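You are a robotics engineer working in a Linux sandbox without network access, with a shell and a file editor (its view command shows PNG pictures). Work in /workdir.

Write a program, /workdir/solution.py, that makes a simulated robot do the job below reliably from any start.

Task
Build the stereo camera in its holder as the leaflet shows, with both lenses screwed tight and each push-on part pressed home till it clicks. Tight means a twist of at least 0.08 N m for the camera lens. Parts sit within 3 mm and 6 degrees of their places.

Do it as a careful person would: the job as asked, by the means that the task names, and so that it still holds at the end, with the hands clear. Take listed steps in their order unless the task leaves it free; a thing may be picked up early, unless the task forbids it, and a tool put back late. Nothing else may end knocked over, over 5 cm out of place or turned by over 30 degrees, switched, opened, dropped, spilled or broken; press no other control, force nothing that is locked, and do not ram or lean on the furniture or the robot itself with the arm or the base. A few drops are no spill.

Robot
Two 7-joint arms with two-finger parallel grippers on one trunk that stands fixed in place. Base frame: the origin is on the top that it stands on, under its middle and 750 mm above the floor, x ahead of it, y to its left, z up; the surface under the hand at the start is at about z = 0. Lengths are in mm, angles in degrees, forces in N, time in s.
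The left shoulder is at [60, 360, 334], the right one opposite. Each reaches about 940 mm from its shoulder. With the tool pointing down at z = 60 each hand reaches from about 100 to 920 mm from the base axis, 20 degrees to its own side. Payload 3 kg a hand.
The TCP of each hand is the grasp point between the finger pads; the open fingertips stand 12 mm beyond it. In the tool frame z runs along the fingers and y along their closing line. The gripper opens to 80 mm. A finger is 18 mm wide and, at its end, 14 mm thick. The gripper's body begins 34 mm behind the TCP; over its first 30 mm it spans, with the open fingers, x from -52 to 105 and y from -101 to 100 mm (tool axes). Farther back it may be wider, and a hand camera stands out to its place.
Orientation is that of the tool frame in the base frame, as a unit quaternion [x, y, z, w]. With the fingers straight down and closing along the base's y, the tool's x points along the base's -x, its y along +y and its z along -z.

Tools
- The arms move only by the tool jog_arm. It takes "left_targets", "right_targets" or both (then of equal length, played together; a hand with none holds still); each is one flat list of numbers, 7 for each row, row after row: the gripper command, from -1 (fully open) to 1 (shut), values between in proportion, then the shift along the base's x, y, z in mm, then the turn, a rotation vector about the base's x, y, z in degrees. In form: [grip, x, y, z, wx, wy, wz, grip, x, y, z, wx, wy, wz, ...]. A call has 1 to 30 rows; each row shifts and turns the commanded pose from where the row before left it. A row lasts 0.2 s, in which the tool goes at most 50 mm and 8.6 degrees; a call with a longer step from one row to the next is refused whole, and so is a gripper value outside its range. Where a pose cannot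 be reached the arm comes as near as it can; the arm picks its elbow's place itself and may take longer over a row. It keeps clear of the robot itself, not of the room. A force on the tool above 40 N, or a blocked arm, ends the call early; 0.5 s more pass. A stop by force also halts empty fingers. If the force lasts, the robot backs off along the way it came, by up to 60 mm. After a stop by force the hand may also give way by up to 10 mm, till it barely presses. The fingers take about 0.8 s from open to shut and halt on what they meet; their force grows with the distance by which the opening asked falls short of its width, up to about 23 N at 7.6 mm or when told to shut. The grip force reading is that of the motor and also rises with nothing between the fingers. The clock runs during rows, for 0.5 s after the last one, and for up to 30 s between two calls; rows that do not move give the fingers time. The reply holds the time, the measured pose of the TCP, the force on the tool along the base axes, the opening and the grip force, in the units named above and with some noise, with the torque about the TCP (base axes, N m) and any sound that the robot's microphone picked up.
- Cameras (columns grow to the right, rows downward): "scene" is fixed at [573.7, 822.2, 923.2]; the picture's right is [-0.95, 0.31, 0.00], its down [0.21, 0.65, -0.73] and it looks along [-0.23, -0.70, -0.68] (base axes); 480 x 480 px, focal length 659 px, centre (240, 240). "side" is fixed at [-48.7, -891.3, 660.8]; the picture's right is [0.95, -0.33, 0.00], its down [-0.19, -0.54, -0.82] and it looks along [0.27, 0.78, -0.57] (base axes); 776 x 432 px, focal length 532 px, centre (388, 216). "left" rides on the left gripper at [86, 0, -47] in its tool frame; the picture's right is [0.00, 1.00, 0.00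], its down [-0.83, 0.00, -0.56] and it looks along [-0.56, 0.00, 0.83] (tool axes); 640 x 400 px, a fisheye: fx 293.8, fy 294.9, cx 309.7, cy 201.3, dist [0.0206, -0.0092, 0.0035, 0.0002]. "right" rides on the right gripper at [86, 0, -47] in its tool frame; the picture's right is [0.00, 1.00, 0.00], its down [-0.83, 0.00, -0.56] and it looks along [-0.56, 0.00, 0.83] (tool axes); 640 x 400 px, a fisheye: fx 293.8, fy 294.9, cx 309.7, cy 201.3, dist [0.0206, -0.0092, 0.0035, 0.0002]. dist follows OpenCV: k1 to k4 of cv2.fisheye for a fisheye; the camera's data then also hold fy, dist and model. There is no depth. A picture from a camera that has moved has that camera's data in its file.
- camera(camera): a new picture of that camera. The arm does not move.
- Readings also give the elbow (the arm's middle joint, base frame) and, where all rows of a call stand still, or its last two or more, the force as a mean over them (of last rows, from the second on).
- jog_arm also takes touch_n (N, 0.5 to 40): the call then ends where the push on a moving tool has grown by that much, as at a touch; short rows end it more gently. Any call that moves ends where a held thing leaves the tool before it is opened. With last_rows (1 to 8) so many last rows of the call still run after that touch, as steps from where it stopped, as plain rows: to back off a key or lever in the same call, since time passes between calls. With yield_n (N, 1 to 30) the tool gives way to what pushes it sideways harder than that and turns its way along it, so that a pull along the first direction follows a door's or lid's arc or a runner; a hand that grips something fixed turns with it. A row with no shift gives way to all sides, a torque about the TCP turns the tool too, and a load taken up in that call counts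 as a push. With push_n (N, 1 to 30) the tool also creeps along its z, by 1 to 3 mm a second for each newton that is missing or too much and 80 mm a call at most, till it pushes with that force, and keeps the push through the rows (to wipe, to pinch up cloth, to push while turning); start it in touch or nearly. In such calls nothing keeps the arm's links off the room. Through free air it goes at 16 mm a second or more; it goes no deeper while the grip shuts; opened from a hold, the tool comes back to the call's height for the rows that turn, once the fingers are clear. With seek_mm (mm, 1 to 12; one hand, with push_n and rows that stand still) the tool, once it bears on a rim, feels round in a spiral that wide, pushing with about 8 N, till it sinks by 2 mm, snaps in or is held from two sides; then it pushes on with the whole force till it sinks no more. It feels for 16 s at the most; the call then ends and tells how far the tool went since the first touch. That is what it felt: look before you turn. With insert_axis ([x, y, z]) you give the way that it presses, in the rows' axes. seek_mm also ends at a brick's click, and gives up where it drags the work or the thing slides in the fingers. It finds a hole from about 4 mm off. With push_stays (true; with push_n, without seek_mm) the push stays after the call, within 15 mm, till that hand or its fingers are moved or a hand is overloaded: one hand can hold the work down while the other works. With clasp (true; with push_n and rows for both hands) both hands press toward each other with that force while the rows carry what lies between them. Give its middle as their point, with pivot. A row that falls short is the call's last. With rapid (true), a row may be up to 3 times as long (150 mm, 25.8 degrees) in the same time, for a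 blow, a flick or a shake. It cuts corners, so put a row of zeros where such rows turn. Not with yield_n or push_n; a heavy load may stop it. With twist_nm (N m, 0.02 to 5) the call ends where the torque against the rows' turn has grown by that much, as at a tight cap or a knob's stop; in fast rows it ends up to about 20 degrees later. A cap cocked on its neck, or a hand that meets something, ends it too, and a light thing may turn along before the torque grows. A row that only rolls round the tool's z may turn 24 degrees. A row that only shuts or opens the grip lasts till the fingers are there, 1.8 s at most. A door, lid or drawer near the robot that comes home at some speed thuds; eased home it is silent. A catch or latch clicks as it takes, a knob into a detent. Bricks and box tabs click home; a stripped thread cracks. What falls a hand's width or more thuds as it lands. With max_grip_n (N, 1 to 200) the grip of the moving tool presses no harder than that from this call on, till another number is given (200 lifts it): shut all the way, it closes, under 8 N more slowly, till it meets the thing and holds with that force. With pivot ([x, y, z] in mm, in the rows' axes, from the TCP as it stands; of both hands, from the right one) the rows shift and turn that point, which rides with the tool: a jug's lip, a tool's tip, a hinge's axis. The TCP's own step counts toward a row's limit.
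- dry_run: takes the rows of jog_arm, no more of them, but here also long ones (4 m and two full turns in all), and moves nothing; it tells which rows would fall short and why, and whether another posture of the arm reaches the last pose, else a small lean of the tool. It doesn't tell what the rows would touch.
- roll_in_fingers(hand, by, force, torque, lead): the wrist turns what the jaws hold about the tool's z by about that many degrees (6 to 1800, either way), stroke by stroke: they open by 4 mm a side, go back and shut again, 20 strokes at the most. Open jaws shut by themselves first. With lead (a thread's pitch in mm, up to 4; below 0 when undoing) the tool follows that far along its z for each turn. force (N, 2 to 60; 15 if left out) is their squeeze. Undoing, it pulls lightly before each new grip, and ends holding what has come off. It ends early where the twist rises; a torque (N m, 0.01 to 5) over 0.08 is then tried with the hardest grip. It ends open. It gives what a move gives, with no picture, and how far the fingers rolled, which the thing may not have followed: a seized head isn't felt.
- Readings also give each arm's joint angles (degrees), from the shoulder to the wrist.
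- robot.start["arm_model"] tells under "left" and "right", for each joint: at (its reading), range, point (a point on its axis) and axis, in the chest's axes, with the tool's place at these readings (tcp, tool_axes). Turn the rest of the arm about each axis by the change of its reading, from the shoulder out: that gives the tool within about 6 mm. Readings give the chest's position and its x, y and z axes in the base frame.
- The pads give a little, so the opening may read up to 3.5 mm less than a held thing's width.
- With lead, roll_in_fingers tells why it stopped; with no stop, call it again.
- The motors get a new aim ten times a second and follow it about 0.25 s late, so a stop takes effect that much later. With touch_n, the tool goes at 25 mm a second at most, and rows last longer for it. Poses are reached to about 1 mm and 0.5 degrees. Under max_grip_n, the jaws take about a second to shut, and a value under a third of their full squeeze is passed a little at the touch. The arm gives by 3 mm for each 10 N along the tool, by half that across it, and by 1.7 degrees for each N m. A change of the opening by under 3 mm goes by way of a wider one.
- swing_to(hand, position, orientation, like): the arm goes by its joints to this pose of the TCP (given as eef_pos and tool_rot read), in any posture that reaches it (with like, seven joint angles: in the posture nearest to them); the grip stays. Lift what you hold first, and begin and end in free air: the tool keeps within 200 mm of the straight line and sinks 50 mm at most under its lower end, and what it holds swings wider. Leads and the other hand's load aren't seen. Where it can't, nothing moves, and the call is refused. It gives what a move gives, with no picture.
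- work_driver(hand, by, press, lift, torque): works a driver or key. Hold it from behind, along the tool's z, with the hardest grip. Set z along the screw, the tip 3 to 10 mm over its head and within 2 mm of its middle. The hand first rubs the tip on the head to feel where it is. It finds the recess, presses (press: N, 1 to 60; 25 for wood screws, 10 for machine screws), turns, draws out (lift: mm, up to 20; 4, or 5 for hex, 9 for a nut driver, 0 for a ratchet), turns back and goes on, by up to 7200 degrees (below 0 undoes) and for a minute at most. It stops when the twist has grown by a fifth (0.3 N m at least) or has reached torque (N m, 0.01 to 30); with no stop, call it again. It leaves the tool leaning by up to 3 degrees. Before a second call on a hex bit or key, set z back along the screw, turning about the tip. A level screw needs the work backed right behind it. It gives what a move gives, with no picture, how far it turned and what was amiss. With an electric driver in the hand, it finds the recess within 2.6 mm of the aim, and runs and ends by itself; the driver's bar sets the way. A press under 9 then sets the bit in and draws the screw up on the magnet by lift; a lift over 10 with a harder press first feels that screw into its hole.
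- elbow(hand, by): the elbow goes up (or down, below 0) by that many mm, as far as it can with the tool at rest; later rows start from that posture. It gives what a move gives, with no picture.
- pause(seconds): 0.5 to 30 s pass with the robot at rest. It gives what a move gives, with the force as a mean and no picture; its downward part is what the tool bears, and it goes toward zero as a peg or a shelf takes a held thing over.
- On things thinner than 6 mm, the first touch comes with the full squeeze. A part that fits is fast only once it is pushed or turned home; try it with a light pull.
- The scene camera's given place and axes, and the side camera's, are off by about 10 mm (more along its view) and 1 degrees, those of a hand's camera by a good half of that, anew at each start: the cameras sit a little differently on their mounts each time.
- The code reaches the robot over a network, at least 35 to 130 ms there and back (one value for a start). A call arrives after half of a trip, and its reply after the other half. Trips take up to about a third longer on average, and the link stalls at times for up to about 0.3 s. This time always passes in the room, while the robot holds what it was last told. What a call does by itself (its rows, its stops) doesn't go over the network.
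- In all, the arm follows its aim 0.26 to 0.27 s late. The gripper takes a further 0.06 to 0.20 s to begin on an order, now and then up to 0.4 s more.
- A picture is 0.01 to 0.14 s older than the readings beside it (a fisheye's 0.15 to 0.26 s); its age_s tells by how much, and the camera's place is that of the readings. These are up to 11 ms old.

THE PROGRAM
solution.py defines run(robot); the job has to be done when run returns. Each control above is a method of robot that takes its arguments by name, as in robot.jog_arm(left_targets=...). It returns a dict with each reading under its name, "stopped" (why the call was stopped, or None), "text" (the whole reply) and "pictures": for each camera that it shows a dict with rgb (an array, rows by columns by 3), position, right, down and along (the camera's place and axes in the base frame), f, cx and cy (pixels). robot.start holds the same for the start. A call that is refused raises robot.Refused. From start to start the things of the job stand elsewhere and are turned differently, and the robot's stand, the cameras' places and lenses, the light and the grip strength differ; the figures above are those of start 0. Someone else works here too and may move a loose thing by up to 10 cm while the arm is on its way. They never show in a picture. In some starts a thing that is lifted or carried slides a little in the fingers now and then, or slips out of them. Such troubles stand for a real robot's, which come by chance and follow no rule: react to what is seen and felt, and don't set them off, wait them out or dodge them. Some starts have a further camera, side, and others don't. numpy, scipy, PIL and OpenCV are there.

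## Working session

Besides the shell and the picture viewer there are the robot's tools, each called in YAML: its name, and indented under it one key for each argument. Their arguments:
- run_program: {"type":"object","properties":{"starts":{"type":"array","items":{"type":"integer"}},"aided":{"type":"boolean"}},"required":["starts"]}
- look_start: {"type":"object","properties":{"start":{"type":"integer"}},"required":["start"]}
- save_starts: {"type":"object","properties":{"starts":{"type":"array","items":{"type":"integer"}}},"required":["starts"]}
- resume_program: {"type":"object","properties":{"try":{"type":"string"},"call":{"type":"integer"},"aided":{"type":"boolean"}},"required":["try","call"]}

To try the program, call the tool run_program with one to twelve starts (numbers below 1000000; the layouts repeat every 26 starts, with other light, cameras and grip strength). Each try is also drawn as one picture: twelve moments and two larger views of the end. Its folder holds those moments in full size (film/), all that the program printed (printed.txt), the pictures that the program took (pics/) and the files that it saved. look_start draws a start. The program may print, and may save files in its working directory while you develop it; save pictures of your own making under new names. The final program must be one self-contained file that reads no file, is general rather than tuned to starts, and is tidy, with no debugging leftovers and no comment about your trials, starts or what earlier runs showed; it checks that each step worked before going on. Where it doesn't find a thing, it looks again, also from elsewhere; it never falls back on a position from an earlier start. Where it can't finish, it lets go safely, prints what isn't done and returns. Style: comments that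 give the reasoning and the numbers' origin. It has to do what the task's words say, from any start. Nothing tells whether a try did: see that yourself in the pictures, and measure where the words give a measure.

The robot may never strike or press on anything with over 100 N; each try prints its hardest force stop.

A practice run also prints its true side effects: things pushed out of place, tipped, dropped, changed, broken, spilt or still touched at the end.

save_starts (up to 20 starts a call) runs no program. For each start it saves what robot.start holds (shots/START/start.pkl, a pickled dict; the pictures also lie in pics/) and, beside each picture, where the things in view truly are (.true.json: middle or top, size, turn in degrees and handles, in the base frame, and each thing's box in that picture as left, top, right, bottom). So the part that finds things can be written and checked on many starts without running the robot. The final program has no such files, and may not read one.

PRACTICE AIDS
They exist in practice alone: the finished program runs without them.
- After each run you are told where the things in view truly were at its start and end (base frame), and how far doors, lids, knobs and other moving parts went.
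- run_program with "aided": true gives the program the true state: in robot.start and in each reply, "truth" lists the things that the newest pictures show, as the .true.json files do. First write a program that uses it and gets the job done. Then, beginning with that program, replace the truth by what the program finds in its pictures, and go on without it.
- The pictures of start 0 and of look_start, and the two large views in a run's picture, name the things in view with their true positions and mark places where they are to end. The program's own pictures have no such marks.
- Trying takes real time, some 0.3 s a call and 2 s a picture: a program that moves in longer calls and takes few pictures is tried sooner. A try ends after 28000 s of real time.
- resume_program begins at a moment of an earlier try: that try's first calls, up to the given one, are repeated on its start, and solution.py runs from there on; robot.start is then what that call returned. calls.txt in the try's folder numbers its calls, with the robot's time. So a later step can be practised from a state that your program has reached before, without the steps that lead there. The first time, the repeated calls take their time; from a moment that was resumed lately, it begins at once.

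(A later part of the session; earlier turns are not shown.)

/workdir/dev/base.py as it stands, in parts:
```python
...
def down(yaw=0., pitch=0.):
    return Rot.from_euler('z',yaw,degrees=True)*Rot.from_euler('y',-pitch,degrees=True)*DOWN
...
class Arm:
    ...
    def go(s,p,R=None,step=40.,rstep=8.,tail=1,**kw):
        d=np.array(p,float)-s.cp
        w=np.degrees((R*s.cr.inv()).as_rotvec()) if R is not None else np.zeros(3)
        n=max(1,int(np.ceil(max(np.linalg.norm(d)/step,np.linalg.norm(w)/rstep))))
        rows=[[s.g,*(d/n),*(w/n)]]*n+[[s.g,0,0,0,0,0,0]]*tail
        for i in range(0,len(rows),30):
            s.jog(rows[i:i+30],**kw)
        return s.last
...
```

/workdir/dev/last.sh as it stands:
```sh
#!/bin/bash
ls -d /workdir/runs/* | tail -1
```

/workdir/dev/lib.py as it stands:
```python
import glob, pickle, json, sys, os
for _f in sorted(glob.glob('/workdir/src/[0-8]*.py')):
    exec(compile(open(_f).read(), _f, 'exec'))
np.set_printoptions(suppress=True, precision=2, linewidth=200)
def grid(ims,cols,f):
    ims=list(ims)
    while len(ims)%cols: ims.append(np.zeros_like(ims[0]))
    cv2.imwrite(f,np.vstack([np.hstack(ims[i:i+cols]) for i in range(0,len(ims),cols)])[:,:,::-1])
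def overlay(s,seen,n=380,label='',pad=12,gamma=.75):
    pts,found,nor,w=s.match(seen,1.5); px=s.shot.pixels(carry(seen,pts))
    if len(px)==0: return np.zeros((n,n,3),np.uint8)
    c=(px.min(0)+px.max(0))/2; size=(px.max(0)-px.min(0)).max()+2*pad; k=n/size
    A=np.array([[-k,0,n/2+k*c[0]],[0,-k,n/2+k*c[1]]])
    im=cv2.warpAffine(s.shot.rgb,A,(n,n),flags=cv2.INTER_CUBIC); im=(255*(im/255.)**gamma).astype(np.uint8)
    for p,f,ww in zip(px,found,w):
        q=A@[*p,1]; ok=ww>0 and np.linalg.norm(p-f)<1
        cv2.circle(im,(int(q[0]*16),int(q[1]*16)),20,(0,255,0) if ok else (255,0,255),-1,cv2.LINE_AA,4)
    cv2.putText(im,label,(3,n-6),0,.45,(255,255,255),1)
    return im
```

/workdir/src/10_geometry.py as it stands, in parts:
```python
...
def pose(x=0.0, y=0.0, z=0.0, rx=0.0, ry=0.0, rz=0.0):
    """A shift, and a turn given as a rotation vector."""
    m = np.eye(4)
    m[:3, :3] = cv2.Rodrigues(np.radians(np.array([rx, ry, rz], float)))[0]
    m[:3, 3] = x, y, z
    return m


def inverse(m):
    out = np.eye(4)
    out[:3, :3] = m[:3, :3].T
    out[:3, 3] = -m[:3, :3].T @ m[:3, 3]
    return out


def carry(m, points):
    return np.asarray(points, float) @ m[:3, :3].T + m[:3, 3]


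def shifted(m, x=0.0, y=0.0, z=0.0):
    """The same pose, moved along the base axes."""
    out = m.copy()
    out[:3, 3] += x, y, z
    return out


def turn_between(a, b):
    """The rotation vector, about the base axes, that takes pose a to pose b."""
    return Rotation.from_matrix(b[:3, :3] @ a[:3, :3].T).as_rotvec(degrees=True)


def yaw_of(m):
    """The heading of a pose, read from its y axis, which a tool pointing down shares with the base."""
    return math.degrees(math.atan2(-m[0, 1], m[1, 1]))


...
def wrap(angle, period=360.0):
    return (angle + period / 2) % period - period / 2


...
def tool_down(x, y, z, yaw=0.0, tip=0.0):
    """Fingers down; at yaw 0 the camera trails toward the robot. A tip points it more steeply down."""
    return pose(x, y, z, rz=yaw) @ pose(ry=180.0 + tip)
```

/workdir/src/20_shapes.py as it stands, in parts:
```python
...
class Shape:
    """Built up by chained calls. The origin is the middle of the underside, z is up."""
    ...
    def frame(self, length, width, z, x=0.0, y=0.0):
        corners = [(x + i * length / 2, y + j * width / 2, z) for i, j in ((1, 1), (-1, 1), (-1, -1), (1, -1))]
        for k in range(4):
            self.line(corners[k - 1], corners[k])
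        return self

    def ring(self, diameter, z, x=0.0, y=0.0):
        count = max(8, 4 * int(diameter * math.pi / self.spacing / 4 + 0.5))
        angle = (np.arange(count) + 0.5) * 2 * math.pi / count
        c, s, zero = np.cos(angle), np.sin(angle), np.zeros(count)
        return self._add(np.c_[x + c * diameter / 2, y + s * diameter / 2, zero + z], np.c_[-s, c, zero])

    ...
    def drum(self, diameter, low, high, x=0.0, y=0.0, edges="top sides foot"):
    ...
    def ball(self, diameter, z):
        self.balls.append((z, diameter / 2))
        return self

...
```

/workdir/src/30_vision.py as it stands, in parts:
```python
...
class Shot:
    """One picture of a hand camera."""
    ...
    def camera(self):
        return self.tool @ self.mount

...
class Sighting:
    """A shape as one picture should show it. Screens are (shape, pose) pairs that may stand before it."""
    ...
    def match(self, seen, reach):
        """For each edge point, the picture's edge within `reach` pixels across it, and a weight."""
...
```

View /workdir/v/a.png

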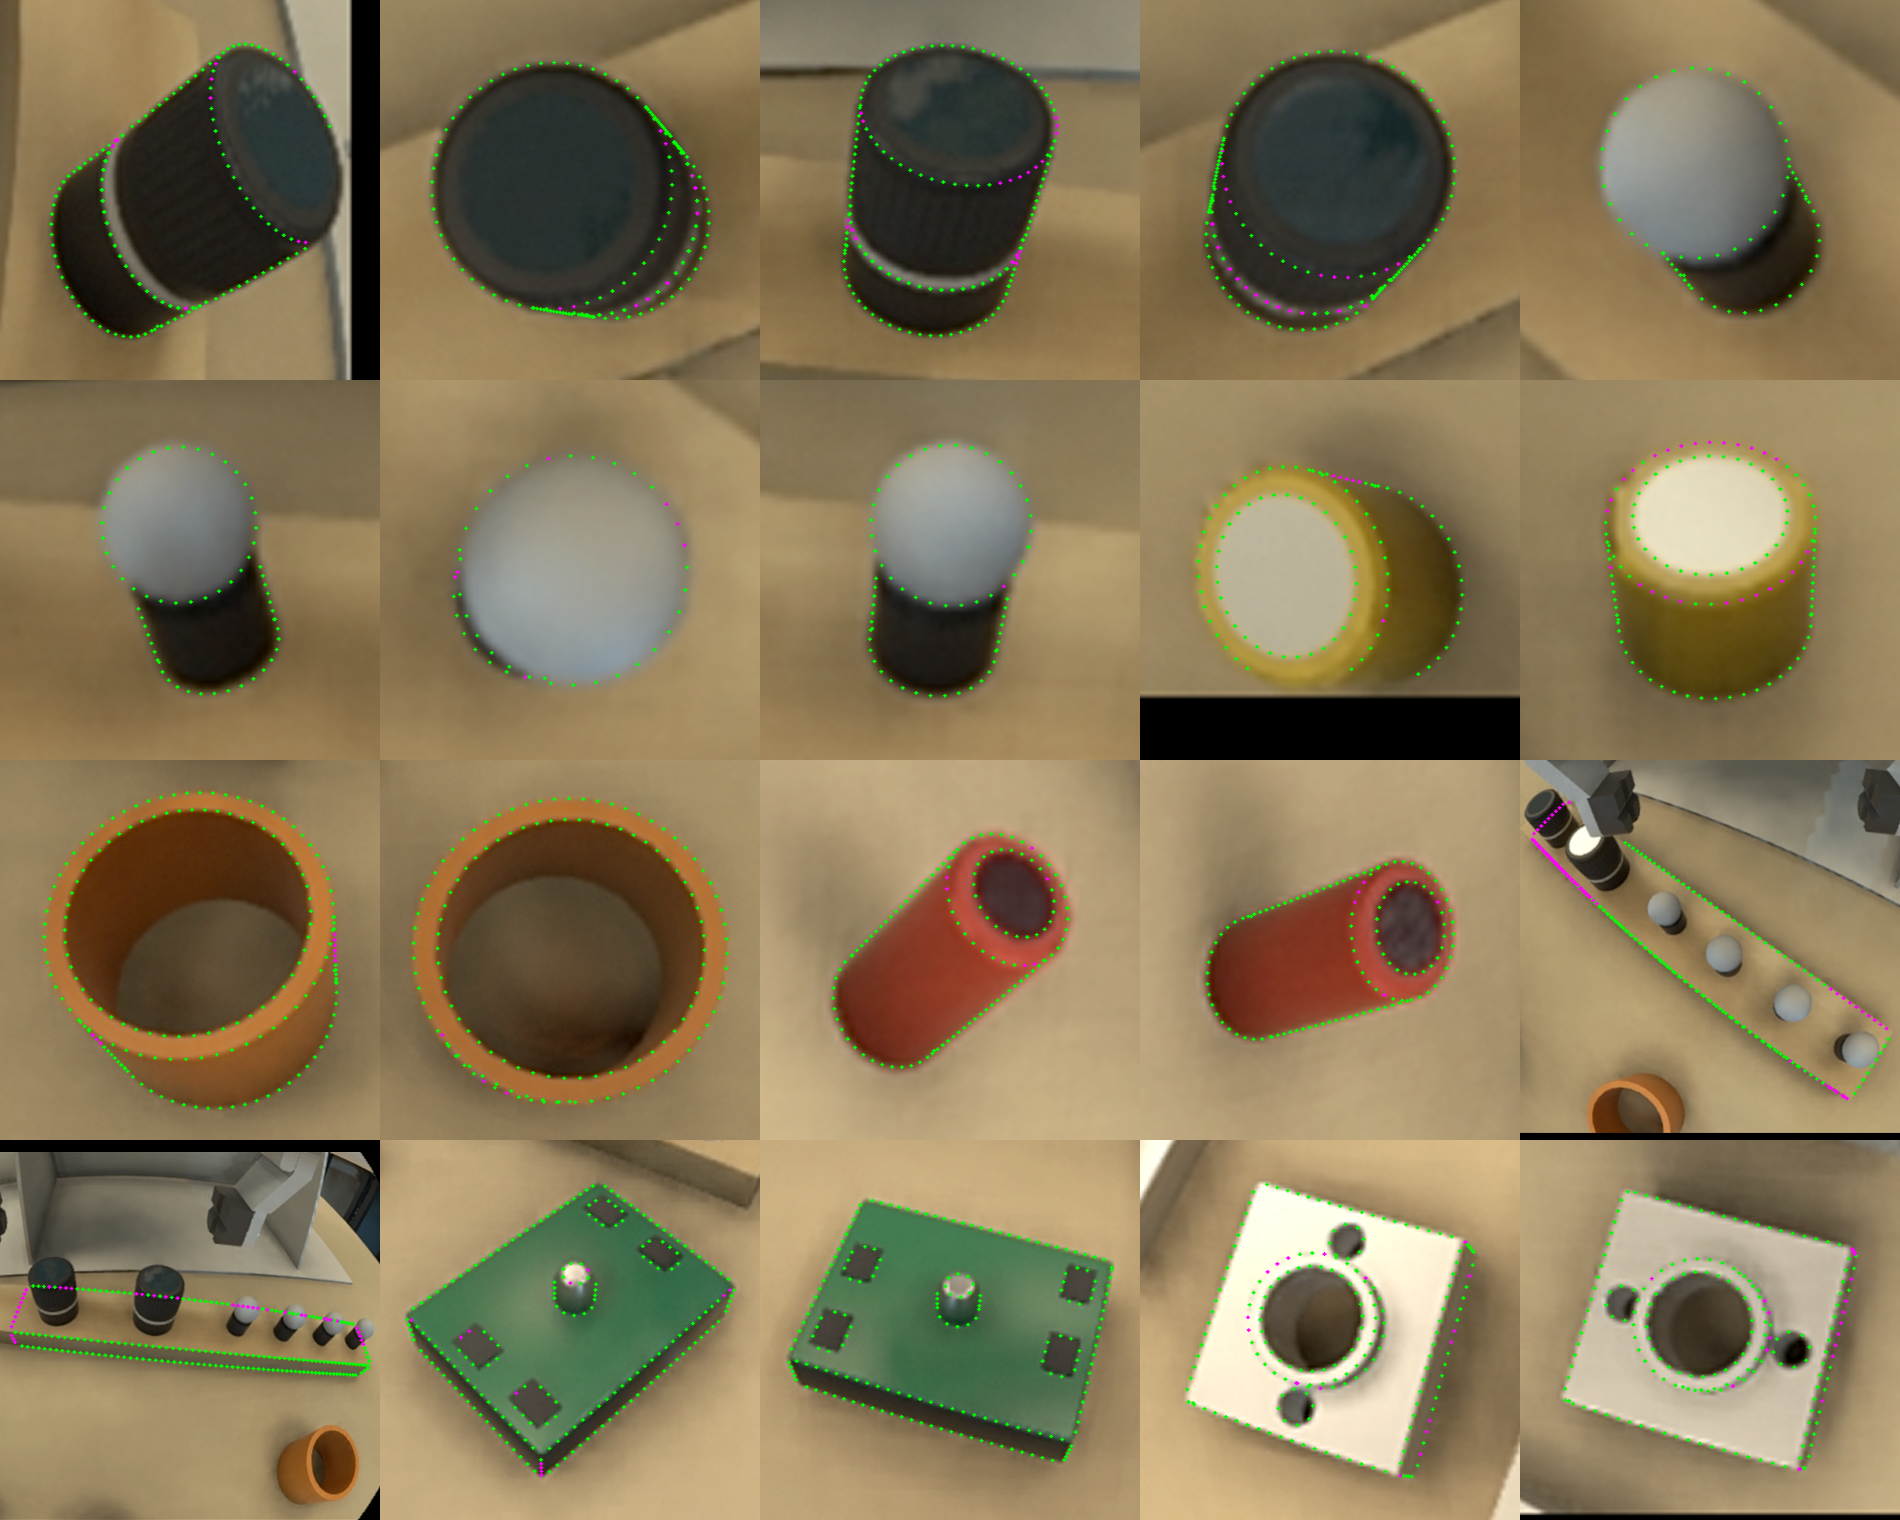

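```bash
cd /workdir; cat > /tmp/a.py <<'E'
exec(open('dev/lib.py').read())
col={'heat sink':(200,110,50),'image sensor':(60,110,220),'lens mount':(150,150,150),'tracking marker':(90,90,90),'processor module':(0,150,0),'pattern projector':(230,0,0),'camera lens':(0,0,0),'camera cover':(170,170,170),'lens hood':(255,130,0),'work lamp':(210,190,0)}
ims=[]
for s in range(26):
    T=json.load(open(f'shots/{s}/pics/000_scene.true.json'))['things']
    im=np.full((200,400,3),255,np.uint8); k=0.3
    P=lambda x,y:(int(210-y*k),int(170-x*k))
    for y in (360,-360): cv2.circle(im,P(60,y),int(75*k),(200,200,255),-1); cv2.circle(im,P(60,y),int(250*k),(200,200,255),1); cv2.circle(im,P(60,y),int(800*k),(255,200,200),1)
    cv2.circle(im,P(-20,0),12,(100,100,100),1)
    for t in T:
        x,y,_=t['centre']; a,b,_=t['size']
        if a==b: cv2.circle(im,P(x,y),int(a*k/2+.5),col[t['name']],-1)
        else:
            c=carry(pose(x,y,0,rz=t['yaw']),[[a/2,b/2,0],[-a/2,b/2,0],[-a/2,-b/2,0],[a/2,-b/2,0]])
            cv2.fillPoly(im,[np.array([P(*q[:2]) for q in c])],col[t['name']])
    cv2.putText(im,str(s),(5,20),0,.6,(0,0,0),2); cv2.rectangle(im,(0,0),(399,199),(0,0,0))
    ims.append(im)
grid(ims,4,'v/a.png')
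E
python3 /tmp/a.py
```

```text
(no output)
```

View /workdir/v/a.png

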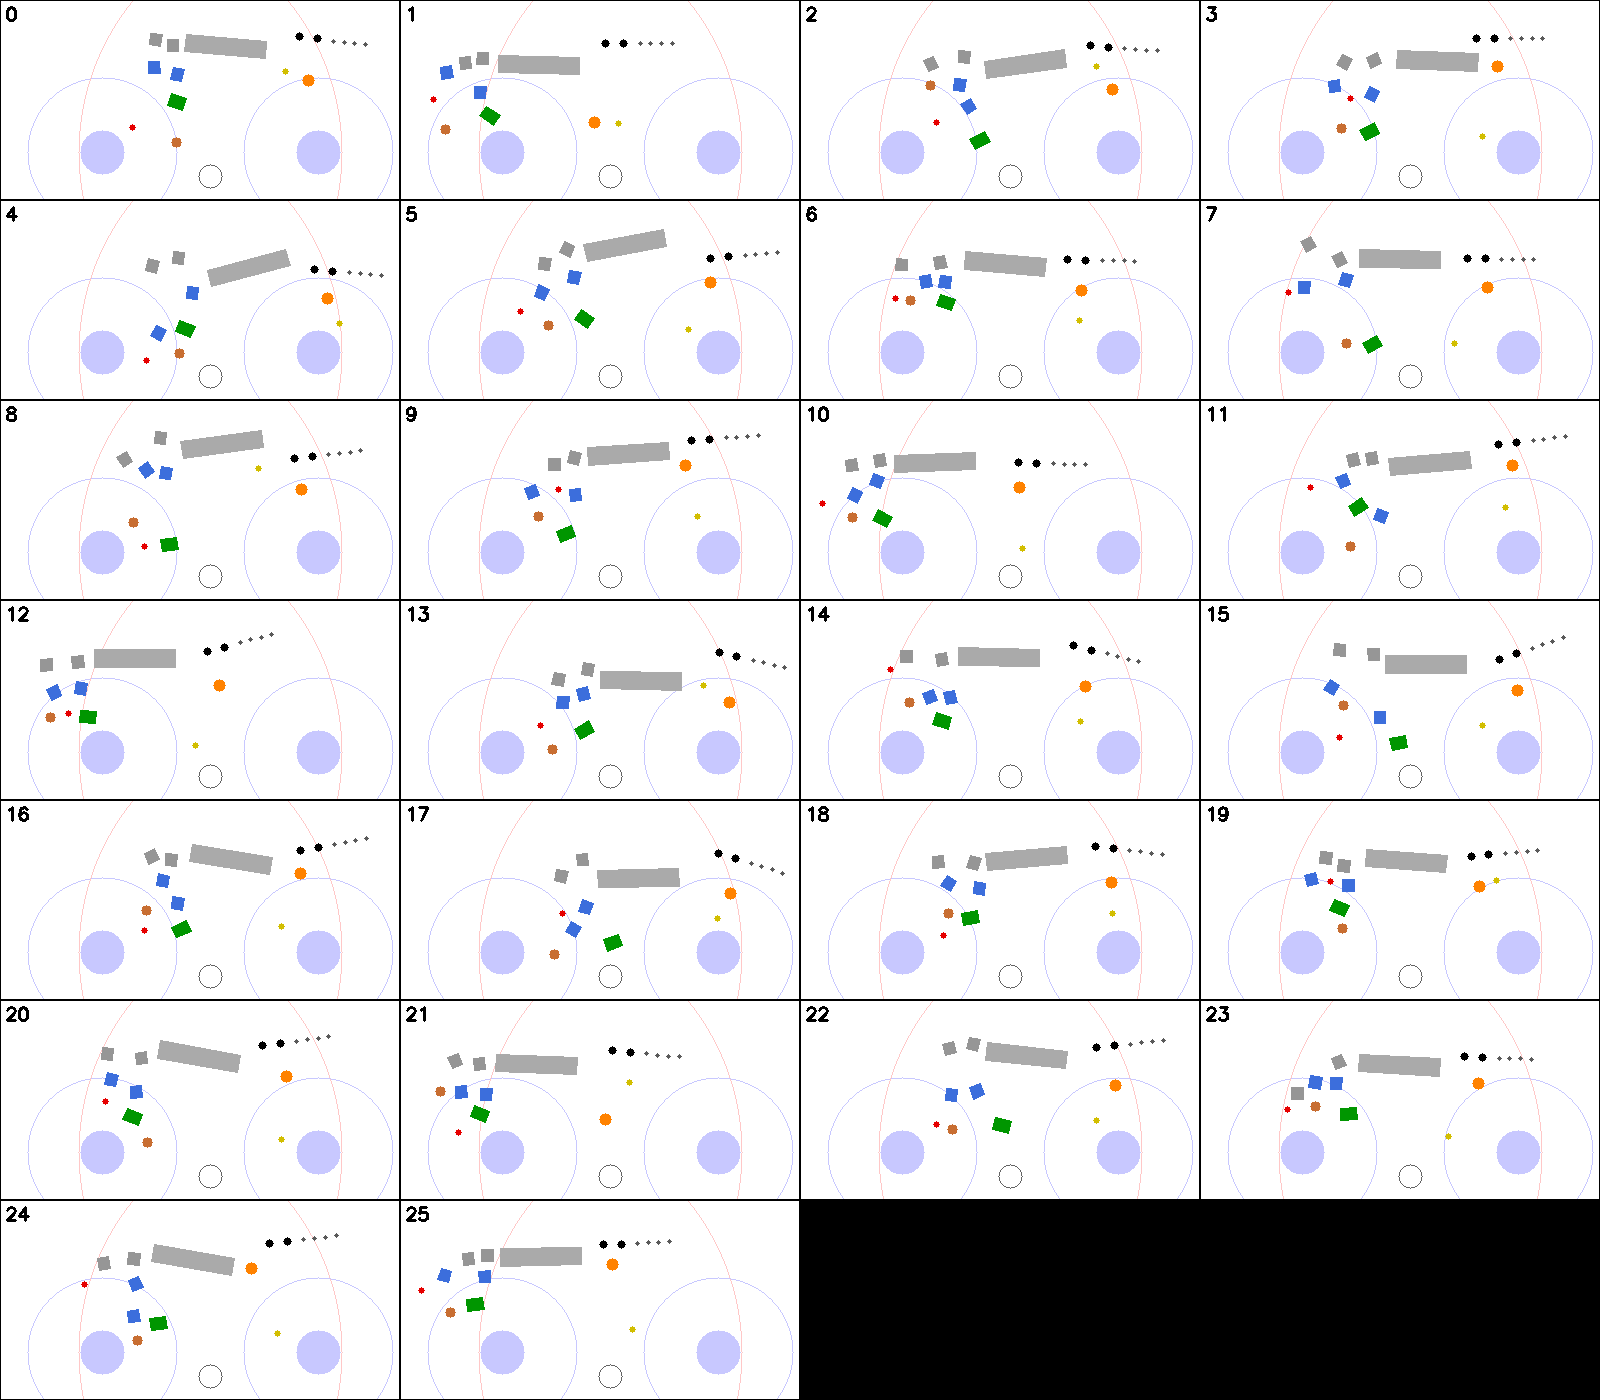

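```bash
cd /workdir; cat dev/base.py > solution.py; cat >> solution.py <<'E'
def run(robot):
    L=Arm(robot,'left'); R=Arm(robot,'right')
    L.go([450,100,400],down()); L.go([450,360,400],down(-60)); L.go([450,360,150],down(-60))
    R.go([300,-650,350],down())
    t0=time.time()
    def test(A,p,Rr):
        d=np.array(p)-A.cp; w=np.degrees((Rr*A.cr.inv()).as_rotvec())
        return robot.dry_run(**{A.n+'_targets':[-1,*map(float,d),*map(float,w)]})['text']
    for r in (260,220,190,160,130):
        for yaw in (0,-45,-90,-135,180,135,90,45):
            print(r,yaw,test(L,[60+r,360,15],down(yaw))[32:], round(time.time()-t0))
E
```

```text
(no output)
```

run_program:
  starts: [0]
  aided: true

```text
start 0: the program ran to its end; ended at 11 s after 44 calls; force stops 0; side effects: none; picture: runs/007_start0/film.png
truly, at the start (base frame, mm): heat sink middle [93.0, 113.0, 7.0], turned -83.0 degrees; image sensor middle [318.0, 108.0, 6.0], turned -102.0 degrees; lens mount middle [416.0, 123.0, 9.0], turned -89.0 degrees; image sensor middle [342.0, 186.0, 6.0], turned -89.0 degrees; lens mount middle [434.0, 181.0, 9.0], turned -98.0 degrees; tracking marker middle [430.0, -411.0, 25.0], turned -97.0 degrees; tracking marker middle [426.0, -447.0, 25.0], turned -97.0 degrees; tracking marker middle [422.0, -483.0, 25.0], turned -97.0 degrees; tracking marker middle [418.0, -519.0, 25.0], turned -97.0 degrees; processor module middle [226.0, 110.0, 10.0], turned -108.0 degrees; pattern projector middle [142.0, 258.0, 17.0], turned -117.0 degrees; camera lens middle [444.0, -297.0, 29.0], turned -97.0 degrees; camera lens middle [437.0, -357.0, 29.0], turned -97.0 degrees; camera cover middle [411.0, -52.0, 22.0], turned -95.0 degrees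; lens hood middle [300.0, -329.0, 15.0], turned -84.0 degrees; work lamp middle [327.0, -252.0, 9.0], turned -98.0 degrees
truly, at the end (base frame, mm): heat sink middle [93.0, 113.0, 7.0], turned -83.0 degrees; image sensor middle [318.0, 108.0, 6.0], turned -102.0 degrees; lens mount middle [416.0, 123.0, 9.0], turned -89.0 degrees; image sensor middle [342.0, 186.0, 6.0], turned -89.0 degrees; lens mount middle [434.0, 181.0, 9.0], turned -98.0 degrees; tracking marker middle [430.0, -411.0, 25.0], turned -97.0 degrees; tracking marker middle [426.0, -447.0, 25.0], turned -97.0 degrees; tracking marker middle [422.0, -483.0, 25.0], turned -97.0 degrees; tracking marker middle [418.0, -519.0, 25.0], turned -97.0 degrees; pattern projector middle [142.0, 258.0, 17.0], turned -117.0 degrees; camera lens middle [444.0, -297.0, 29.0], turned -97.0 degrees; camera lens middle [437.0, -357.0, 29.0], turned -97.0 degrees; camera cover middle [411.0, -52.0, 22.0], turned -95.0 degrees; lens hood middle [300.0, -329.0, 15.0], turned -84.0 degrees; work lamp middle [327.0, -252.0, 9.0], turned -98.0 degrees; lens hood middle [335.0, -448.0, 15.0], turned -98.0 degrees
der); short by 88.0 mm and 4.0 degrees; no clear posture reaches the last pose from here; it does with the tool turned by [0.0, 15.0, 0.0] degrees about the base axes) 10
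160 -90 1 (row 1: joint 4 at its end (1 is at the shoulder); short by 88.0 mm and 10.0 degrees; no clear posture reaches the last pose from here) 10
160 -135 1 (row 1: joint 4 at its end (1 is at the shoulder); short by 85.0 mm and 24.0 degrees; another posture of the arm reaches the last pose) 10
160 180 1 (row 1: joint 4 at its end (1 is at the shoulder); short by 87.0 mm and 39.0 degrees; another posture of the arm reaches the last pose) 11
160 135 1 (row 1: joint 4, 7 at its end (1 is at the shoulder); short by 106.0 mm and 66.0 degrees; no clear posture reaches the last pose from here; it does with the tool turned by [0.0, 15.0, 0.0] degrees about the base axes) 11
160 90 1 (row 1: joint 4 at its end (1 is at the shoulder); short by 88.0 mm and 50.0 degrees; no clear posture reaches the last pose from here) 12
160 45 1 (row 1: joint 4 at its end (1 is at the shoulder); short by 87.0 mm and 34.0 degrees; no clear posture reaches the last pose from here; it does with the tool turned by [-11.0, 11.0, 0.0] degrees about the base axes) 12
130 0 1 (row 1: joint 4 at its end (1 is at the shoulder); short by 131.0 mm and 27.0 degrees; no clear posture reaches the last pose from here) 13
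130 -45 1 (row 1: joint 4 at its end (1 is at the shoulder); short by 132.0 mm and 7.0 degrees; no clear posture reaches the last pose from here) 13
130 -90 1 (row 1: joint 4 at its end (1 is at the shoulder); short by 132.0 mm and 14.0 degrees; no clear posture reaches the last pose from here) 13
130 -135 1 (row 1: joint 4 at its end (1 is at the shoulder); short by 130.0 mm and 33.0 degrees; no clear posture reaches the last pose from here) 14
130 180 1 (row 1: joint 4 at its end (1 is at the shoulder); short by 131.0 mm and 53.0 degrees; no clear posture reaches the last pose from here; it does with the tool turned by [0.0, 30.0, 0.0] degrees about the base axes) 14
130 135 1 (row 1: joint 4 at its end (1 is at the shoulder); short by 131.0 mm and 74.0 degrees; no clear posture reaches the last pose from here) 15
130 90 1 (row 1: joint 4 at its end (1 is at the shoulder); short by 131.0 mm and 66.0 degrees; no clear posture reaches the last pose from here) 15
130 45 1 (row 1: joint 4 at its end (1 is at the shoulder); short by 131.0 mm and 47.0 degrees; no clear posture reaches the last pose from here) 16
```

```bash
cd /workdir; cat $(dev/last.sh)/printed.txt | sed 's/the arm would meet//; s/no clear posture reaches the last pose from here/NOPOST/; s/another posture of the arm reaches the last pose/OTHER/; s/ degrees about the base axes//; s/it does with the tool turned by/lean/' | cut -c1-200; cat $(dev/last.sh)/calls.txt | tail -3
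```

```text
260 0  0
260 -45  0
260 -90  1
260 -135  1
260 180  1
260 135  2
260 90  2
260 45  2
220 0  3
220 -45  3
220 -90  3
220 -135  4
220 180 1 (row 1: joint 3, 7 at its end (1 is at the shoulder); short by 45.0 mm and 24.0 degrees; OTHER) 4
220 135 1 (row 1: joint 4, 7 at its end (1 is at the shoulder); short by 64.0 mm and 48.0 degrees; OTHER) 5
220 90  5
220 45  5
190 0 1 (row 1:  the robot's body; short by 27.0 mm and 6.0 degrees; NOPOST; lean [0.0, 15.0, 0.0]) 6
190 -45  6
190 -90 1 (row 1:  the robot's body; short by 20.0 mm and 2.0 degrees; NOPOST; lean [0.0, 15.0, 0.0]) 6
190 -135  7
190 180 1 (row 1: joint 3, 4, 7 at its end (1 is at the shoulder); short by 56.0 mm and 28.0 degrees; OTHER) 7
190 135 1 (row 1: joint 4, 7 at its end (1 is at the shoulder); short by 84.0 mm and 58.0 degrees; OTHER) 8
190 90 1 (row 1:  the robot's body; short by 18.0 mm and 10.0 degrees; NOPOST; lean [0.0, 15.0, 0.0]) 8
190 45  9
160 0 1 (row 1:  the robot's body; short by 57.0 mm and 13.0 degrees; NOPOST) 9
160 -45 1 (row 1: joint 4 at its end (1 is at the shoulder); short by 88.0 mm and 4.0 degrees; NOPOST; lean [0.0, 15.0, 0.0]) 10
160 -90 1 (row 1: joint 4 at its end (1 is at the shoulder); short by 88.0 mm and 10.0 degrees; NOPOST) 10
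160 -135 1 (row 1: joint 4 at its end (1 is at the shoulder); short by 85.0 mm and 24.0 degrees; OTHER) 10
160 180 1 (row 1: joint 4 at its end (1 is at the shoulder); short by 87.0 mm and 39.0 degrees; OTHER) 11
160 135 1 (row 1: joint 4, 7 at its end (1 is at the shoulder); short by 106.0 mm and 66.0 degrees; NOPOST; lean [0.0, 15.0, 0.0]) 11
160 90 1 (row 1: joint 4 at its end (1 is at the shoulder); short by 88.0 mm and 50.0 degrees; NOPOST) 12
160 45 1 (row 1: joint 4 at its end (1 is at the shoulder); short by 87.0 mm and 34.0 degrees; NOPOST; lean [-11.0, 11.0, 0.0]) 12
130 0 1 (row 1: joint 4 at its end (1 is at the shoulder); short by 131.0 mm and 27.0 degrees; NOPOST) 13
130 -45 1 (row 1: joint 4 at its end (1 is at the shoulder); short by 132.0 mm and 7.0 degrees; NOPOST) 13
130 -90 1 (row 1: joint 4 at its end (1 is at the shoulder); short by 132.0 mm and 14.0 degrees; NOPOST) 13
130 -135 1 (row 1: joint 4 at its end (1 is at the shoulder); short by 130.0 mm and 33.0 degrees; NOPOST) 14
130 180 1 (row 1: joint 4 at its end (1 is at the shoulder); short by 131.0 mm and 53.0 degrees; NOPOST; lean [0.0, 30.0, 0.0]) 14
130 135 1 (row 1: joint 4 at its end (1 is at the shoulder); short by 131.0 mm and 74.0 degrees; NOPOST) 15
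130 90 1 (row 1: joint 4 at its end (1 is at the shoulder); short by 131.0 mm and 66.0 degrees; NOPOST) 15
130 45 1 (row 1: joint 4 at its end (1 is at the shoulder); short by 131.0 mm and 47.0 degrees; NOPOST) 16
42 11.1 s dry_run
43 11.2 s dry_run
44 11.3 s dry_run
```

```bash
cd /workdir; cat > src/25_parts.py <<'E'
def holder_shape():
    """The screwed-down board, its four fences and the camera's base plate; origin on the table."""
    shape = Shape(3.0).box(270, 58, 12, 19.5, edges="top").frame(258.4, 46.1, 26.8).frame(258.4, 46.1, 19.6)
    shape.box(34.4, 10.1, 20, 26.3, edges="top").frame(35.8, 11.7, 19.6)
    for i in (1, -1):
        shape.box(250.8, 11.7, 12, 16.6, y=35.5 * i, edges="top").box(11.6, 58.7, 12, 16.6, x=141.6 * i, edges="top")
        shape.box(264, 3, 20, 26.8, y=24.55 * i, edges="").box(3, 52, 20, 26.8, x=130.7 * i, edges="")
        for j in (1, -1):
            shape.drum(5, 20, 45, 75 * i, 14.5 * j, edges="sides").ring(7.2, 12.5, 157.3 * i, 29.5 * j)
    return shape


def processor_shape():
    shape = Shape().box(53.7, 39.7, 0, 11.4).drum(7.9, 11.4, 18.5, edges="sides foot").ring(5, 19.5)
    for i in (1, -1):
        shape.frame(6.1, 8.1, 11.4, 21 * i, 12 * i).frame(6.1, 8.1, 11.4, 21 * i, -4 * i)
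    return shape


def sensor_shape():
    shape = Shape().box(37.8, 39.9, 0, 10.7).frame(16.3, 16.3, 10.7).frame(11.6, 11.6, 10.7)
    return shape.ring(5.9, 10.7, y=14.5).ring(5.9, 10.7, y=-14.5)


def mount_shape():
    shape = Shape().box(38, 40, 0, 11.4).drum(21.5, 11.4, 16.6, edges="top foot").ring(17.1, 16.6)
    return shape.ring(5.9, 11.4, y=14.5).ring(5.9, 11.4, y=-14.5)


def lens_shape():
    shape = Shape(1.5).drum(16, 0, 8, edges="sides foot").drum(25.7, 8.3, 41.3)
    return shape.ring(25.7, 19.6).ring(25.7, 22)


def marker_shape():
    return Shape(1.5).drum(5.6, 0, 10, edges="sides").drum(13.7, 10, 22, edges="sides foot").ball(15.8, 28.7)


def cover_shape():
    shape = Shape(3.0).box(270, 58, 0, 35.8).ring(20.4, 35.8)
    for i in (1, -1):
        shape.drum(34, 35.8, 39.6, 75 * i, edges="top foot").ring(29.1, 39.6, 75 * i)
        shape.drum(10, 35.8, 41.7, 32 * i, edges="sides foot").ring(6.5, 43.2, 32 * i)
        shape.ring(6.4, 35.8, 121 * i, 17).ring(6.4, 35.8, 121 * i, -17)
    return shape


SHAPES = dict(processor=processor_shape(), sensor=sensor_shape(), mount=mount_shape(), lens=lens_shape(), marker=marker_shape(), cover=cover_shape(),
    projector=Shape(1.5).drum(17.6, 0, 32.8).ring(11.6, 34.1), sink=Shape().drum(31.9, 0, 13.8).ring(19, 13.8),
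    lamp=Shape(1.5).drum(21.8, 0, 17.1).ring(16, 18.1), hood=Shape().drum(41.7, 0, 29.8).ring(35.4, 29.8))
HOLDER = holder_shape()
E
cat > dev/exp.py <<'E'
import pickle
np.set_printoptions(suppress=True, precision=2, linewidth=200)
PAR=pickle.load(open('/workdir/dev/par1.pkl','rb'))
exec(open('/workdir/dev/ov.py').read())
IMS=[]
def short(t):
    return ' | '.join(l for l in t.split('\n') if not re.match(r'(left|right)_(eef|tool|contact|moment|grip|joint|elbow)|chest|time|(left|right) joints allow',l))
class Arm:
    def __init__(s, robot, name):
        s.r=robot; s.n=name; s.last=robot.start; s.g=1-s.last[name+'_grip_width']/40 if s.last[name+'_grip_force']<3 else 1.
        s.g=max(-1,s.g)
        s.bias=np.array([-.4,.27,-.28] if name=='left' else [1.1,1.6,.13])
        s.mount=CAMERA_IN_TOOL@pose(*[PAR[f'm{name}{i}'] for i in range(6)])
        s.off=np.zeros(3) if name=='left' else np.array([PAR['b0'],PAR['b1'],PAR['b2']])
        s.aim=s.tool
        s.H=shifted(pose(PAR['H.x'],PAR['H.y'],0,rz=PAR['H.a']),*s.off)
    @property
    def tool(s):
        m=np.eye(4); m[:3,:3]=Rotation.from_quat(s.last[s.n+'_tool_rot']).as_matrix(); m[:3,3]=np.array(s.last[s.n+'_eef_pos'])+s.bias; return m
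    @property
    def width(s): return s.last[s.n+'_grip_width']
    def say(s,tag,ref=None):
        l=s.last; t=s.tool
        e=''
        if ref is not None: e='err %s %s'%(t[:3,3]-ref[:3,3],turn_between(ref,t))
        print(tag,'t%.1f'%l['time'],t[:3,3],e,'F',l[s.n+'_contact_force'],'M',l[s.n+'_moment'],'w',s.width,l[s.n+'_grip_force'],'##',short(l['text']))
    def jog(s, rows, **kw):
        s.last=s.r.jog_arm(**{s.n+'_targets':[float(v) for r in rows for v in r]}, **kw)
        for r in rows:
            p=s.aim[:3,3]+r[1:4]; s.aim=pose(0,0,0,*r[4:7])@s.aim; s.aim[:3,3]=p
        if s.last['stopped'] or 'push_n' in kw or 'yield_n' in kw or 'short' in s.last['text']:
            s.aim=s.tool
            if 'short' in s.last['text']: print('SHORT',short(s.last['text']))
        return s.last
    def by(s,d,w=(0,0,0),step=40.,rstep=8.,tail=0,**kw):
        d=np.array(d,float); w=np.array(w,float)
        n=max(1,int(np.ceil(max(np.linalg.norm(d)/step,np.linalg.norm(w)/rstep))))
        rows=[[s.g,*(d/n),*(w/n)]]*n+[[s.g,0,0,0,0,0,0]]*tail
        for i in range(0,len(rows),30):
            s.jog(rows[i:i+30],**kw)
            if s.last['stopped']: break
        return s.last
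    def go(s,T,**kw): return s.by(T[:3,3]-s.aim[:3,3],turn_between(s.aim,T),**kw)
    def fine(s,T,tol=.5,n=6,gain=.8,verbose=False):
        for i in range(n):
            e=T[:3,3]-s.tool[:3,3]; w=turn_between(s.tool,T)
            if verbose: s.say('  fine',T)
            if np.hypot(*e[:2])<tol and abs(e[2])<1 and np.linalg.norm(w)<.6: break
            s.by(gain*e,gain*w)
    def grip(s,w,**kw):
        s.g=1-w/40.
        return s.jog([[s.g,0,0,0,0,0,0]],**kw)
    def shot(s):
        r=s.r.camera(camera=s.n); s.truth=r.get('truth'); return Shot(r['pictures'][s.n],s.width,s.mount)
    def show(s,sg,seen,label):
        IMS.append(overlay(sg,seen,380,label,pad=30)); grid(IMS,5,'ov.png')
    def locate(s,kind,guess,sh=None):
        sh=sh or s.shot(); sg=Sighting(sh,SHAPES[kind]); C=inverse(sh.camera)
        u,q,e=fit([sg],lambda u:[C@guess@pose(u[0],u[1],0,rz=u[2])],[3,3,3],(6,4,3,2,1.5))
        P=guess@pose(u[0],u[1],0,rz=u[2]); print('locate',kind,u,'%.2f'%q,e); s.show(sg,C@P,'%s %.2f'%(kind,q)); return P
    def inhand(s,kind,G,sh=None):
        sh=sh or s.shot(); sg=Sighting(sh,SHAPES[kind]); C=inverse(sh.mount)
        u,q,e=fit([sg],lambda u:[C@pose(*u)@G],[2,1,2,1,3,1],(6,4,3,2,1.5))
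        G=pose(*u)@G; print('inhand',kind,u,'%.2f'%q,e); s.show(sg,C@G,'held %s %.2f'%(kind,q)); return G
    def pick(s,kind,x,y,z,a,yaw,h,w,lift=45,open_by=16):
        P=shifted(pose(x,y,z,rz=a),*s.off)
        s.g=1-min(80,w+open_by)/40
        s.go(shifted(s.aim,z=max(0,140-s.aim[2,3])))
        s.go(tool_down(x,y,140,yaw)); s.go(tool_down(x,y,z+h+45,yaw),tail=2)
        P=s.locate(kind,P)
        if kind in('processor','sensor','mount','cover'): yaw+=wrap(yaw_of(P)-yaw,90)
        T=tool_down(P[0,3],P[1,3],z+h,yaw)
        s.go(shifted(T,z=6)); s.fine(shifted(T,z=6),.7); s.by([0,0,-6],touch_n=8); s.say('at grasp',T)
        s.grip(0); s.say('shut',T)
        G=inverse(s.tool)@P
        s.by([0,0,12],step=6); s.by([0,0,lift],tail=1); s.say('lifted')
        return G
    def over(s,kind,G,seat,yaw,clear,z=140):
        "returns tool pose at the seat"
        def target(G):
            P=s.H@pose(*seat)
            T=P@inverse(G)
            d=wrap(yaw-yaw_of(T),360)
            if kind in('processor','sensor','mount','cover'): d=180*round(d/180)
            return P@pose(rz=d)@inverse(G)
        T=target(G)
        s.go(shifted(s.aim,z=max(0,z-s.aim[2,3]))); s.go(shifted(T,z=z-T[2,3])); s.go(shifted(T,z=clear+12),tail=2)
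        G=s.inhand(kind,G); T=target(G)
        s.go(shifted(T,z=clear+5)); s.fine(shifted(T,z=clear+5),.6,verbose=True);  s.by([0,0,-3]); s.fine(shifted(T,z=clear+2),.5,verbose=True)
        return T,G
    def truth_of(s,name):
        print([(t['centre'],t['yaw'],t['tilt'],t['foot_top_z']) for t in (s.last.get('truth') or []) if name in t['name']])
E
sed -n '/^def grid/,$p' dev/lib.py > dev/ov.py
cat > dev/mk.sh <<'E'
#!/bin/bash
cd /workdir; cat src/10_*.py src/20_*.py src/25_*.py src/30_*.py dev/exp.py - > solution.py
E
chmod +x dev/mk.sh; dev/mk.sh <<'E'
def run(robot):
    L=Arm(robot,'left'); R=Arm(robot,'right')
    L.go(tool_down(430,0,400)); L.go(tool_down(330,50,250))
    G=L.pick('processor',225,110.6,0,-107.5,-17.5,14.5,54)
    G=L.inhand('processor',G)
    T,G=L.over('processor',G,(0,0,20),0,6.5)
    L.by([0,0,-12],step=2,touch_n=4); L.say('touch',T)
    L.jog([[1,0,0,0,0,0,0]]*10,push_n=8); L.say('push8',T)
    L.jog([[1,0,0,0,0,0,0]]*10,push_n=14); L.say('push14',T)
    L.jog([[1,0,0,0,0,0,0]]*10,push_n=20); L.say('push20',T)
    L.jog([[1,0,0,0,0,0,0]]*10,push_n=28); L.say('push28',T)
    L.inhand('processor',G); L.truth_of('proc')
E
```

```text
(no output)
```

run_program:
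  starts: [0]
  aided: true

```text
start 0: the program ran to its end; ended at 44 s after 38 calls; force stops 2, the hardest at 44 N; side effects: stereo back is still touched; picture: runs/008_start0/film.png
truly, at the start (base frame, mm): heat sink middle [93.0, 113.0, 7.0], turned -83.0 degrees; image sensor middle [318.0, 108.0, 6.0], turned -102.0 degrees; lens mount middle [416.0, 123.0, 9.0], turned -89.0 degrees; image sensor middle [342.0, 186.0, 6.0], turned -89.0 degrees; lens mount middle [434.0, 181.0, 9.0], turned -98.0 degrees; tracking marker middle [430.0, -411.0, 25.0], turned -97.0 degrees; tracking marker middle [426.0, -447.0, 25.0], turned -97.0 degrees; tracking marker middle [422.0, -483.0, 25.0], turned -97.0 degrees; tracking marker middle [418.0, -519.0, 25.0], turned -97.0 degrees; processor module middle [226.0, 110.0, 10.0], turned -108.0 degrees; pattern projector middle [142.0, 258.0, 17.0], turned -117.0 degrees; camera lens middle [444.0, -297.0, 29.0], turned -97.0 degrees; camera lens middle [437.0, -357.0, 29.0], turned -97.0 degrees; camera cover middle [411.0, -52.0, 22.0], turned -95.0 degrees; lens hood middle [300.0, -329.0, 15.0], turned -84.0 degrees; work lamp middle [327.0, -252.0, 9.0], turned -98.0 degrees
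truly, at the end (base frame, mm): heat sink middle [93.0, 113.0, 7.0], turned -83.0 degrees; image sensor middle [318.0, 108.0, 6.0], turned -102.0 degrees; lens mount middle [416.0, 123.0, 9.0], turned -89.0 degrees; image sensor middle [342.0, 186.0, 6.0], turned -89.0 degrees; lens mount middle [434.0, 181.0, 9.0], turned -98.0 degrees; tracking marker middle [430.0, -411.0, 25.0], turned -97.0 degrees; tracking marker middle [426.0, -447.0, 25.0], turned -97.0 degrees; tracking marker middle [422.0, -483.0, 25.0], turned -97.0 degrees; tracking marker middle [418.0, -519.0, 25.0], turned -97.0 degrees; processor module middle [214.0, 150.0, 10.0], turned -109.0 degrees; pattern projector middle [142.0, 258.0, 17.0], turned -117.0 degrees; camera lens middle [444.0, -297.0, 29.0], turned -97.0 degrees; camera lens middle [437.0, -357.0, 29.0], turned -97.0 degrees; camera cover middle [411.0, -52.0, 22.0], turned -95.0 degrees; lens hood middle [300.0, -329.0, 15.0], turned -84.0 degrees; work lamp middle [327.0, -252.0, 9.0], turned -98.0 degrees
r [-0.11  0.75 -0.34] [ 0.04 -0.41  0.2 ] F [-0.7, -0.3, 0.2] M [0.0, 0.0, 0.0] w 0.2 18.4 ## stops so far: 2, the hardest at 44 N
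  fine t27.0 [ 248.3  -107.53   55.32] err [-0.11  0.75 -0.44] [-0.07 -0.3   0.2 ] F [0.0, 0.2, 0.4] M [0.01, 0.02, 0.03] w 0.2 18.3 ## stops so far: 2, the hardest at 44 N
  fine t27.8 [ 247.9  -108.73   55.22] err [-0.51 -0.45 -0.54] [ 0.04  0.27 -0.37] F [0.2, -0.7, -0.4] M [-0.02, -0.02, 0.01] w 0.2 17.9 ## stops so far: 2, the hardest at 44 N
  fine t28.6 [ 249.3  -108.03   56.32] err [0.89 0.25 0.56] [0.15 0.16 0.32] F [0.2, 0.0, 1.3] M [0.0, 0.01, -0.03] w 0.2 18.1 ## stops so far: 2, the hardest at 44 N
  fine t30.2 [ 248.5  -107.63   52.32] err [ 0.09  0.65 -0.44] [ 0.04  0.04 -0.03] F [-0.5, 1.0, 0.5] M [0.0, 0.01, -0.01] w 0.2 18.4 ## stops so far: 2, the hardest at 44 N
  fine t31.0 [ 248.4  -107.63   52.52] err [-0.01  0.65 -0.24] [ 0.04  0.04 -0.03] F [0.8, 0.4, -0.7] M [-0.04, 0.01, 0.0] w 0.2 18.1 ## stops so far: 2, the hardest at 44 N
  fine t31.8 [ 248.2  -108.63   52.12] err [-0.21 -0.35 -0.64] [ 0.04  0.04 -0.03] F [0.2, -0.3, 0.0] M [-0.01, 0.01, -0.01] w 0.2 17.3 ## stops so far: 2, the hardest at 44 N
touch t33.6 [ 248.3  -109.03   40.22] err [-0.11 -0.75 -4.04] [ 0.04  0.04 -0.03] F [0.2, -0.5, -0.1] M [0.04, 0.02, -0.06] w 0.2 18.0 ## stops so far: 2, the hardest at 44 N
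push8 t36.2 [ 248.   -109.43   37.12] err [-0.41 -1.15 -7.14] [ 0.04  0.04 -0.03] F [-0.2, 3.8, 8.9] M [0.12, 0.04, 0.0] w 0.2 18.1 ## left_mean force: [-0.73, 3.08, 7.28] | right_mean force: [-0.12, 0.0, -0.1] | stops so far: 2, the hardest at 44 N
push14 t38.8 [ 248.   -109.43   37.12] err [-0.41 -1.15 -7.14] [ 0.04  0.04 -0.03] F [-1.6, 5.1, 13.7] M [0.19, 0.06, 0.01] w 0.2 18.3 ## left_mean force: [-1.55, 5.22, 13.6] | right_mean force: [0.0, 0.02, 0.0] | stops so far: 2, the hardest at 44 N
push20 t41.5 [ 248.   -109.43   37.02] err [-0.41 -1.15 -7.24] [ 0.04  0.04 -0.03] F [-1.7, 7.2, 19.5] M [0.15, 0.08, 0.0] w 0.2 18.1 ## left_mean force: [-2.12, 7.19, 19.29] | right_mean force: [-0.03, -0.16, 0.07] | stops so far: 2, the hardest at 44 N
push28 t44.1 [ 248.   -109.43   37.02] err [-0.41 -1.15 -7.24] [ 0.16  0.04 -0.03] F [-2.6, 9.2, 27.8] M [0.27, 0.11, 0.01] w 0.2 18.2 ## left_mean force: [-2.99, 10.02, 27.48] | right_mean force: [0.08, -0.11, 0.16] | stops so far: 2, the hardest at 44 N
inhand processor [ 0.34  0.3   0.21 -0.03  4.94 -0.17] 0.40 [0.51 0.3  0.44 0.53 0.41 0.67]
[([214.0, 150.0, 10.0], -109.0, 0, [0.0, 20.0])]
```

```bash
cd /workdir; D=$(dev/last.sh); cat $D/printed.txt | cut -c1-400; tail -1 $D/calls.txt; cp $D/ov.png v/a.png
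```

```text
locate processor [-1.1   1.15 -1.14] 0.09 [0.28 0.69 1.34]
at grasp t15.1 [226.6  111.97  23.62] err [0.18 0.67 9.12] [ 0.42 -0.3  -0.01] F [-0.6, -0.1, 4.2] M [0.21, -0.01, 0.05] w 70.1 0.2 ## stops so far: 2, the hardest at 44 N | stopped in row 1 (left hand): the force on the tool changed by as much as was asked; the commanded pose now lies on the row's line, as far along as the tool got
shut t16.5 [227.   111.57  24.02] err [0.58 0.27 9.52] [-0.36 -0.06  0.11] F [0.2, 0.0, -0.1] M [-0.01, -0.02, -0.01] w 0.2 18.4 ## left_mean force: [-0.13, 0.34, 2.61] | right_mean force: [0.04, 0.06, 0.1] | stops so far: 2, the hardest at 44 N
lifted t19.0 [226.7  111.57  80.22]  F [-0.4, 0.3, -0.1] M [-0.01, 0.0, -0.04] w 0.2 18.2 ## stops so far: 2, the hardest at 44 N
inhand processor [-0.92 -0.68  0.13  0.14 -0.25  0.38] 0.22 [0.48 0.25 0.32 0.58 0.67 0.68]
inhand processor [-0.7  -0.45  0.13 -0.33  0.81  0.4 ] 0.36 [0.43 0.26 0.36 0.56 0.6  0.67]
  fine t24.4 [ 248.6  -109.43   56.22] err [ 0.19 -1.15  0.46] [-0.65  0.27 -0.38] F [0.2, 0.5, -0.5] M [-0.01, 0.01, 0.03] w 0.2 17.7 ## stops so far: 2, the hardest at 44 N
  fine t25.2 [ 248.7  -109.53   56.32] err [ 0.29 -1.25  0.56] [-0.3   0.16  0.2 ] F [0.2, 0.0, -0.6] M [0.01, 0.02, 0.0] w 0.2 18.5 ## stops so far: 2, the hardest at 44 N
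  fine t26.0 [ 248.3  -107.53   55.42] err [-0.11  0.75 -0.34] [ 0.04 -0.41  0.2 ] F [-0.7, -0.3, 0.2] M [0.0, 0.0, 0.0] w 0.2 18.4 ## stops so far: 2, the hardest at 44 N
  fine t27.0 [ 248.3  -107.53   55.32] err [-0.11  0.75 -0.44] [-0.07 -0.3   0.2 ] F [0.0, 0.2, 0.4] M [0.01, 0.02, 0.03] w 0.2 18.3 ## stops so far: 2, the hardest at 44 N
  fine t27.8 [ 247.9  -108.73   55.22] err [-0.51 -0.45 -0.54] [ 0.04  0.27 -0.37] F [0.2, -0.7, -0.4] M [-0.02, -0.02, 0.01] w 0.2 17.9 ## stops so far: 2, the hardest at 44 N
  fine t28.6 [ 249.3  -108.03   56.32] err [0.89 0.25 0.56] [0.15 0.16 0.32] F [0.2, 0.0, 1.3] M [0.0, 0.01, -0.03] w 0.2 18.1 ## stops so far: 2, the hardest at 44 N
  fine t30.2 [ 248.5  -107.63   52.32] err [ 0.09  0.65 -0.44] [ 0.04  0.04 -0.03] F [-0.5, 1.0, 0.5] M [0.0, 0.01, -0.01] w 0.2 18.4 ## stops so far: 2, the hardest at 44 N
  fine t31.0 [ 248.4  -107.63   52.52] err [-0.01  0.65 -0.24] [ 0.04  0.04 -0.03] F [0.8, 0.4, -0.7] M [-0.04, 0.01, 0.0] w 0.2 18.1 ## stops so far: 2, the hardest at 44 N
  fine t31.8 [ 248.2  -108.63   52.12] err [-0.21 -0.35 -0.64] [ 0.04  0.04 -0.03] F [0.2, -0.3, 0.0] M [-0.01, 0.01, -0.01] w 0.2 17.3 ## stops so far: 2, the hardest at 44 N
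touch t33.6 [ 248.3  -109.03   40.22] err [-0.11 -0.75 -4.04] [ 0.04  0.04 -0.03] F [0.2, -0.5, -0.1] M [0.04, 0.02, -0.06] w 0.2 18.0 ## stops so far: 2, the hardest at 44 N
push8 t36.2 [ 248.   -109.43   37.12] err [-0.41 -1.15 -7.14] [ 0.04  0.04 -0.03] F [-0.2, 3.8, 8.9] M [0.12, 0.04, 0.0] w 0.2 18.1 ## left_mean force: [-0.73, 3.08, 7.28] | right_mean force: [-0.12, 0.0, -0.1] | stops so far: 2, the hardest at 44 N
push14 t38.8 [ 248.   -109.43   37.12] err [-0.41 -1.15 -7.14] [ 0.04  0.04 -0.03] F [-1.6, 5.1, 13.7] M [0.19, 0.06, 0.01] w 0.2 18.3 ## left_mean force: [-1.55, 5.22, 13.6] | right_mean force: [0.0, 0.02, 0.0] | stops so far: 2, the hardest at 44 N
push20 t41.5 [ 248.   -109.43   37.02] err [-0.41 -1.15 -7.24] [ 0.04  0.04 -0.03] F [-1.7, 7.2, 19.5] M [0.15, 0.08, 0.0] w 0.2 18.1 ## left_mean force: [-2.12, 7.19, 19.29] | right_mean force: [-0.03, -0.16, 0.07] | stops so far: 2, the hardest at 44 N
push28 t44.1 [ 248.   -109.43   37.02] err [-0.41 -1.15 -7.24] [ 0.16  0.04 -0.03] F [-2.6, 9.2, 27.8] M [0.27, 0.11, 0.01] w 0.2 18.2 ## left_mean force: [-2.99, 10.02, 27.48] | right_mean force: [0.08, -0.11, 0.16] | stops so far: 2, the hardest at 44 N
inhand processor [ 0.34  0.3   0.21 -0.03  4.94 -0.17] 0.40 [0.51 0.3  0.44 0.53 0.41 0.67]
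[([214.0, 150.0, 10.0], -109.0, 0, [0.0, 20.0])]
38 44.2 s camera
```

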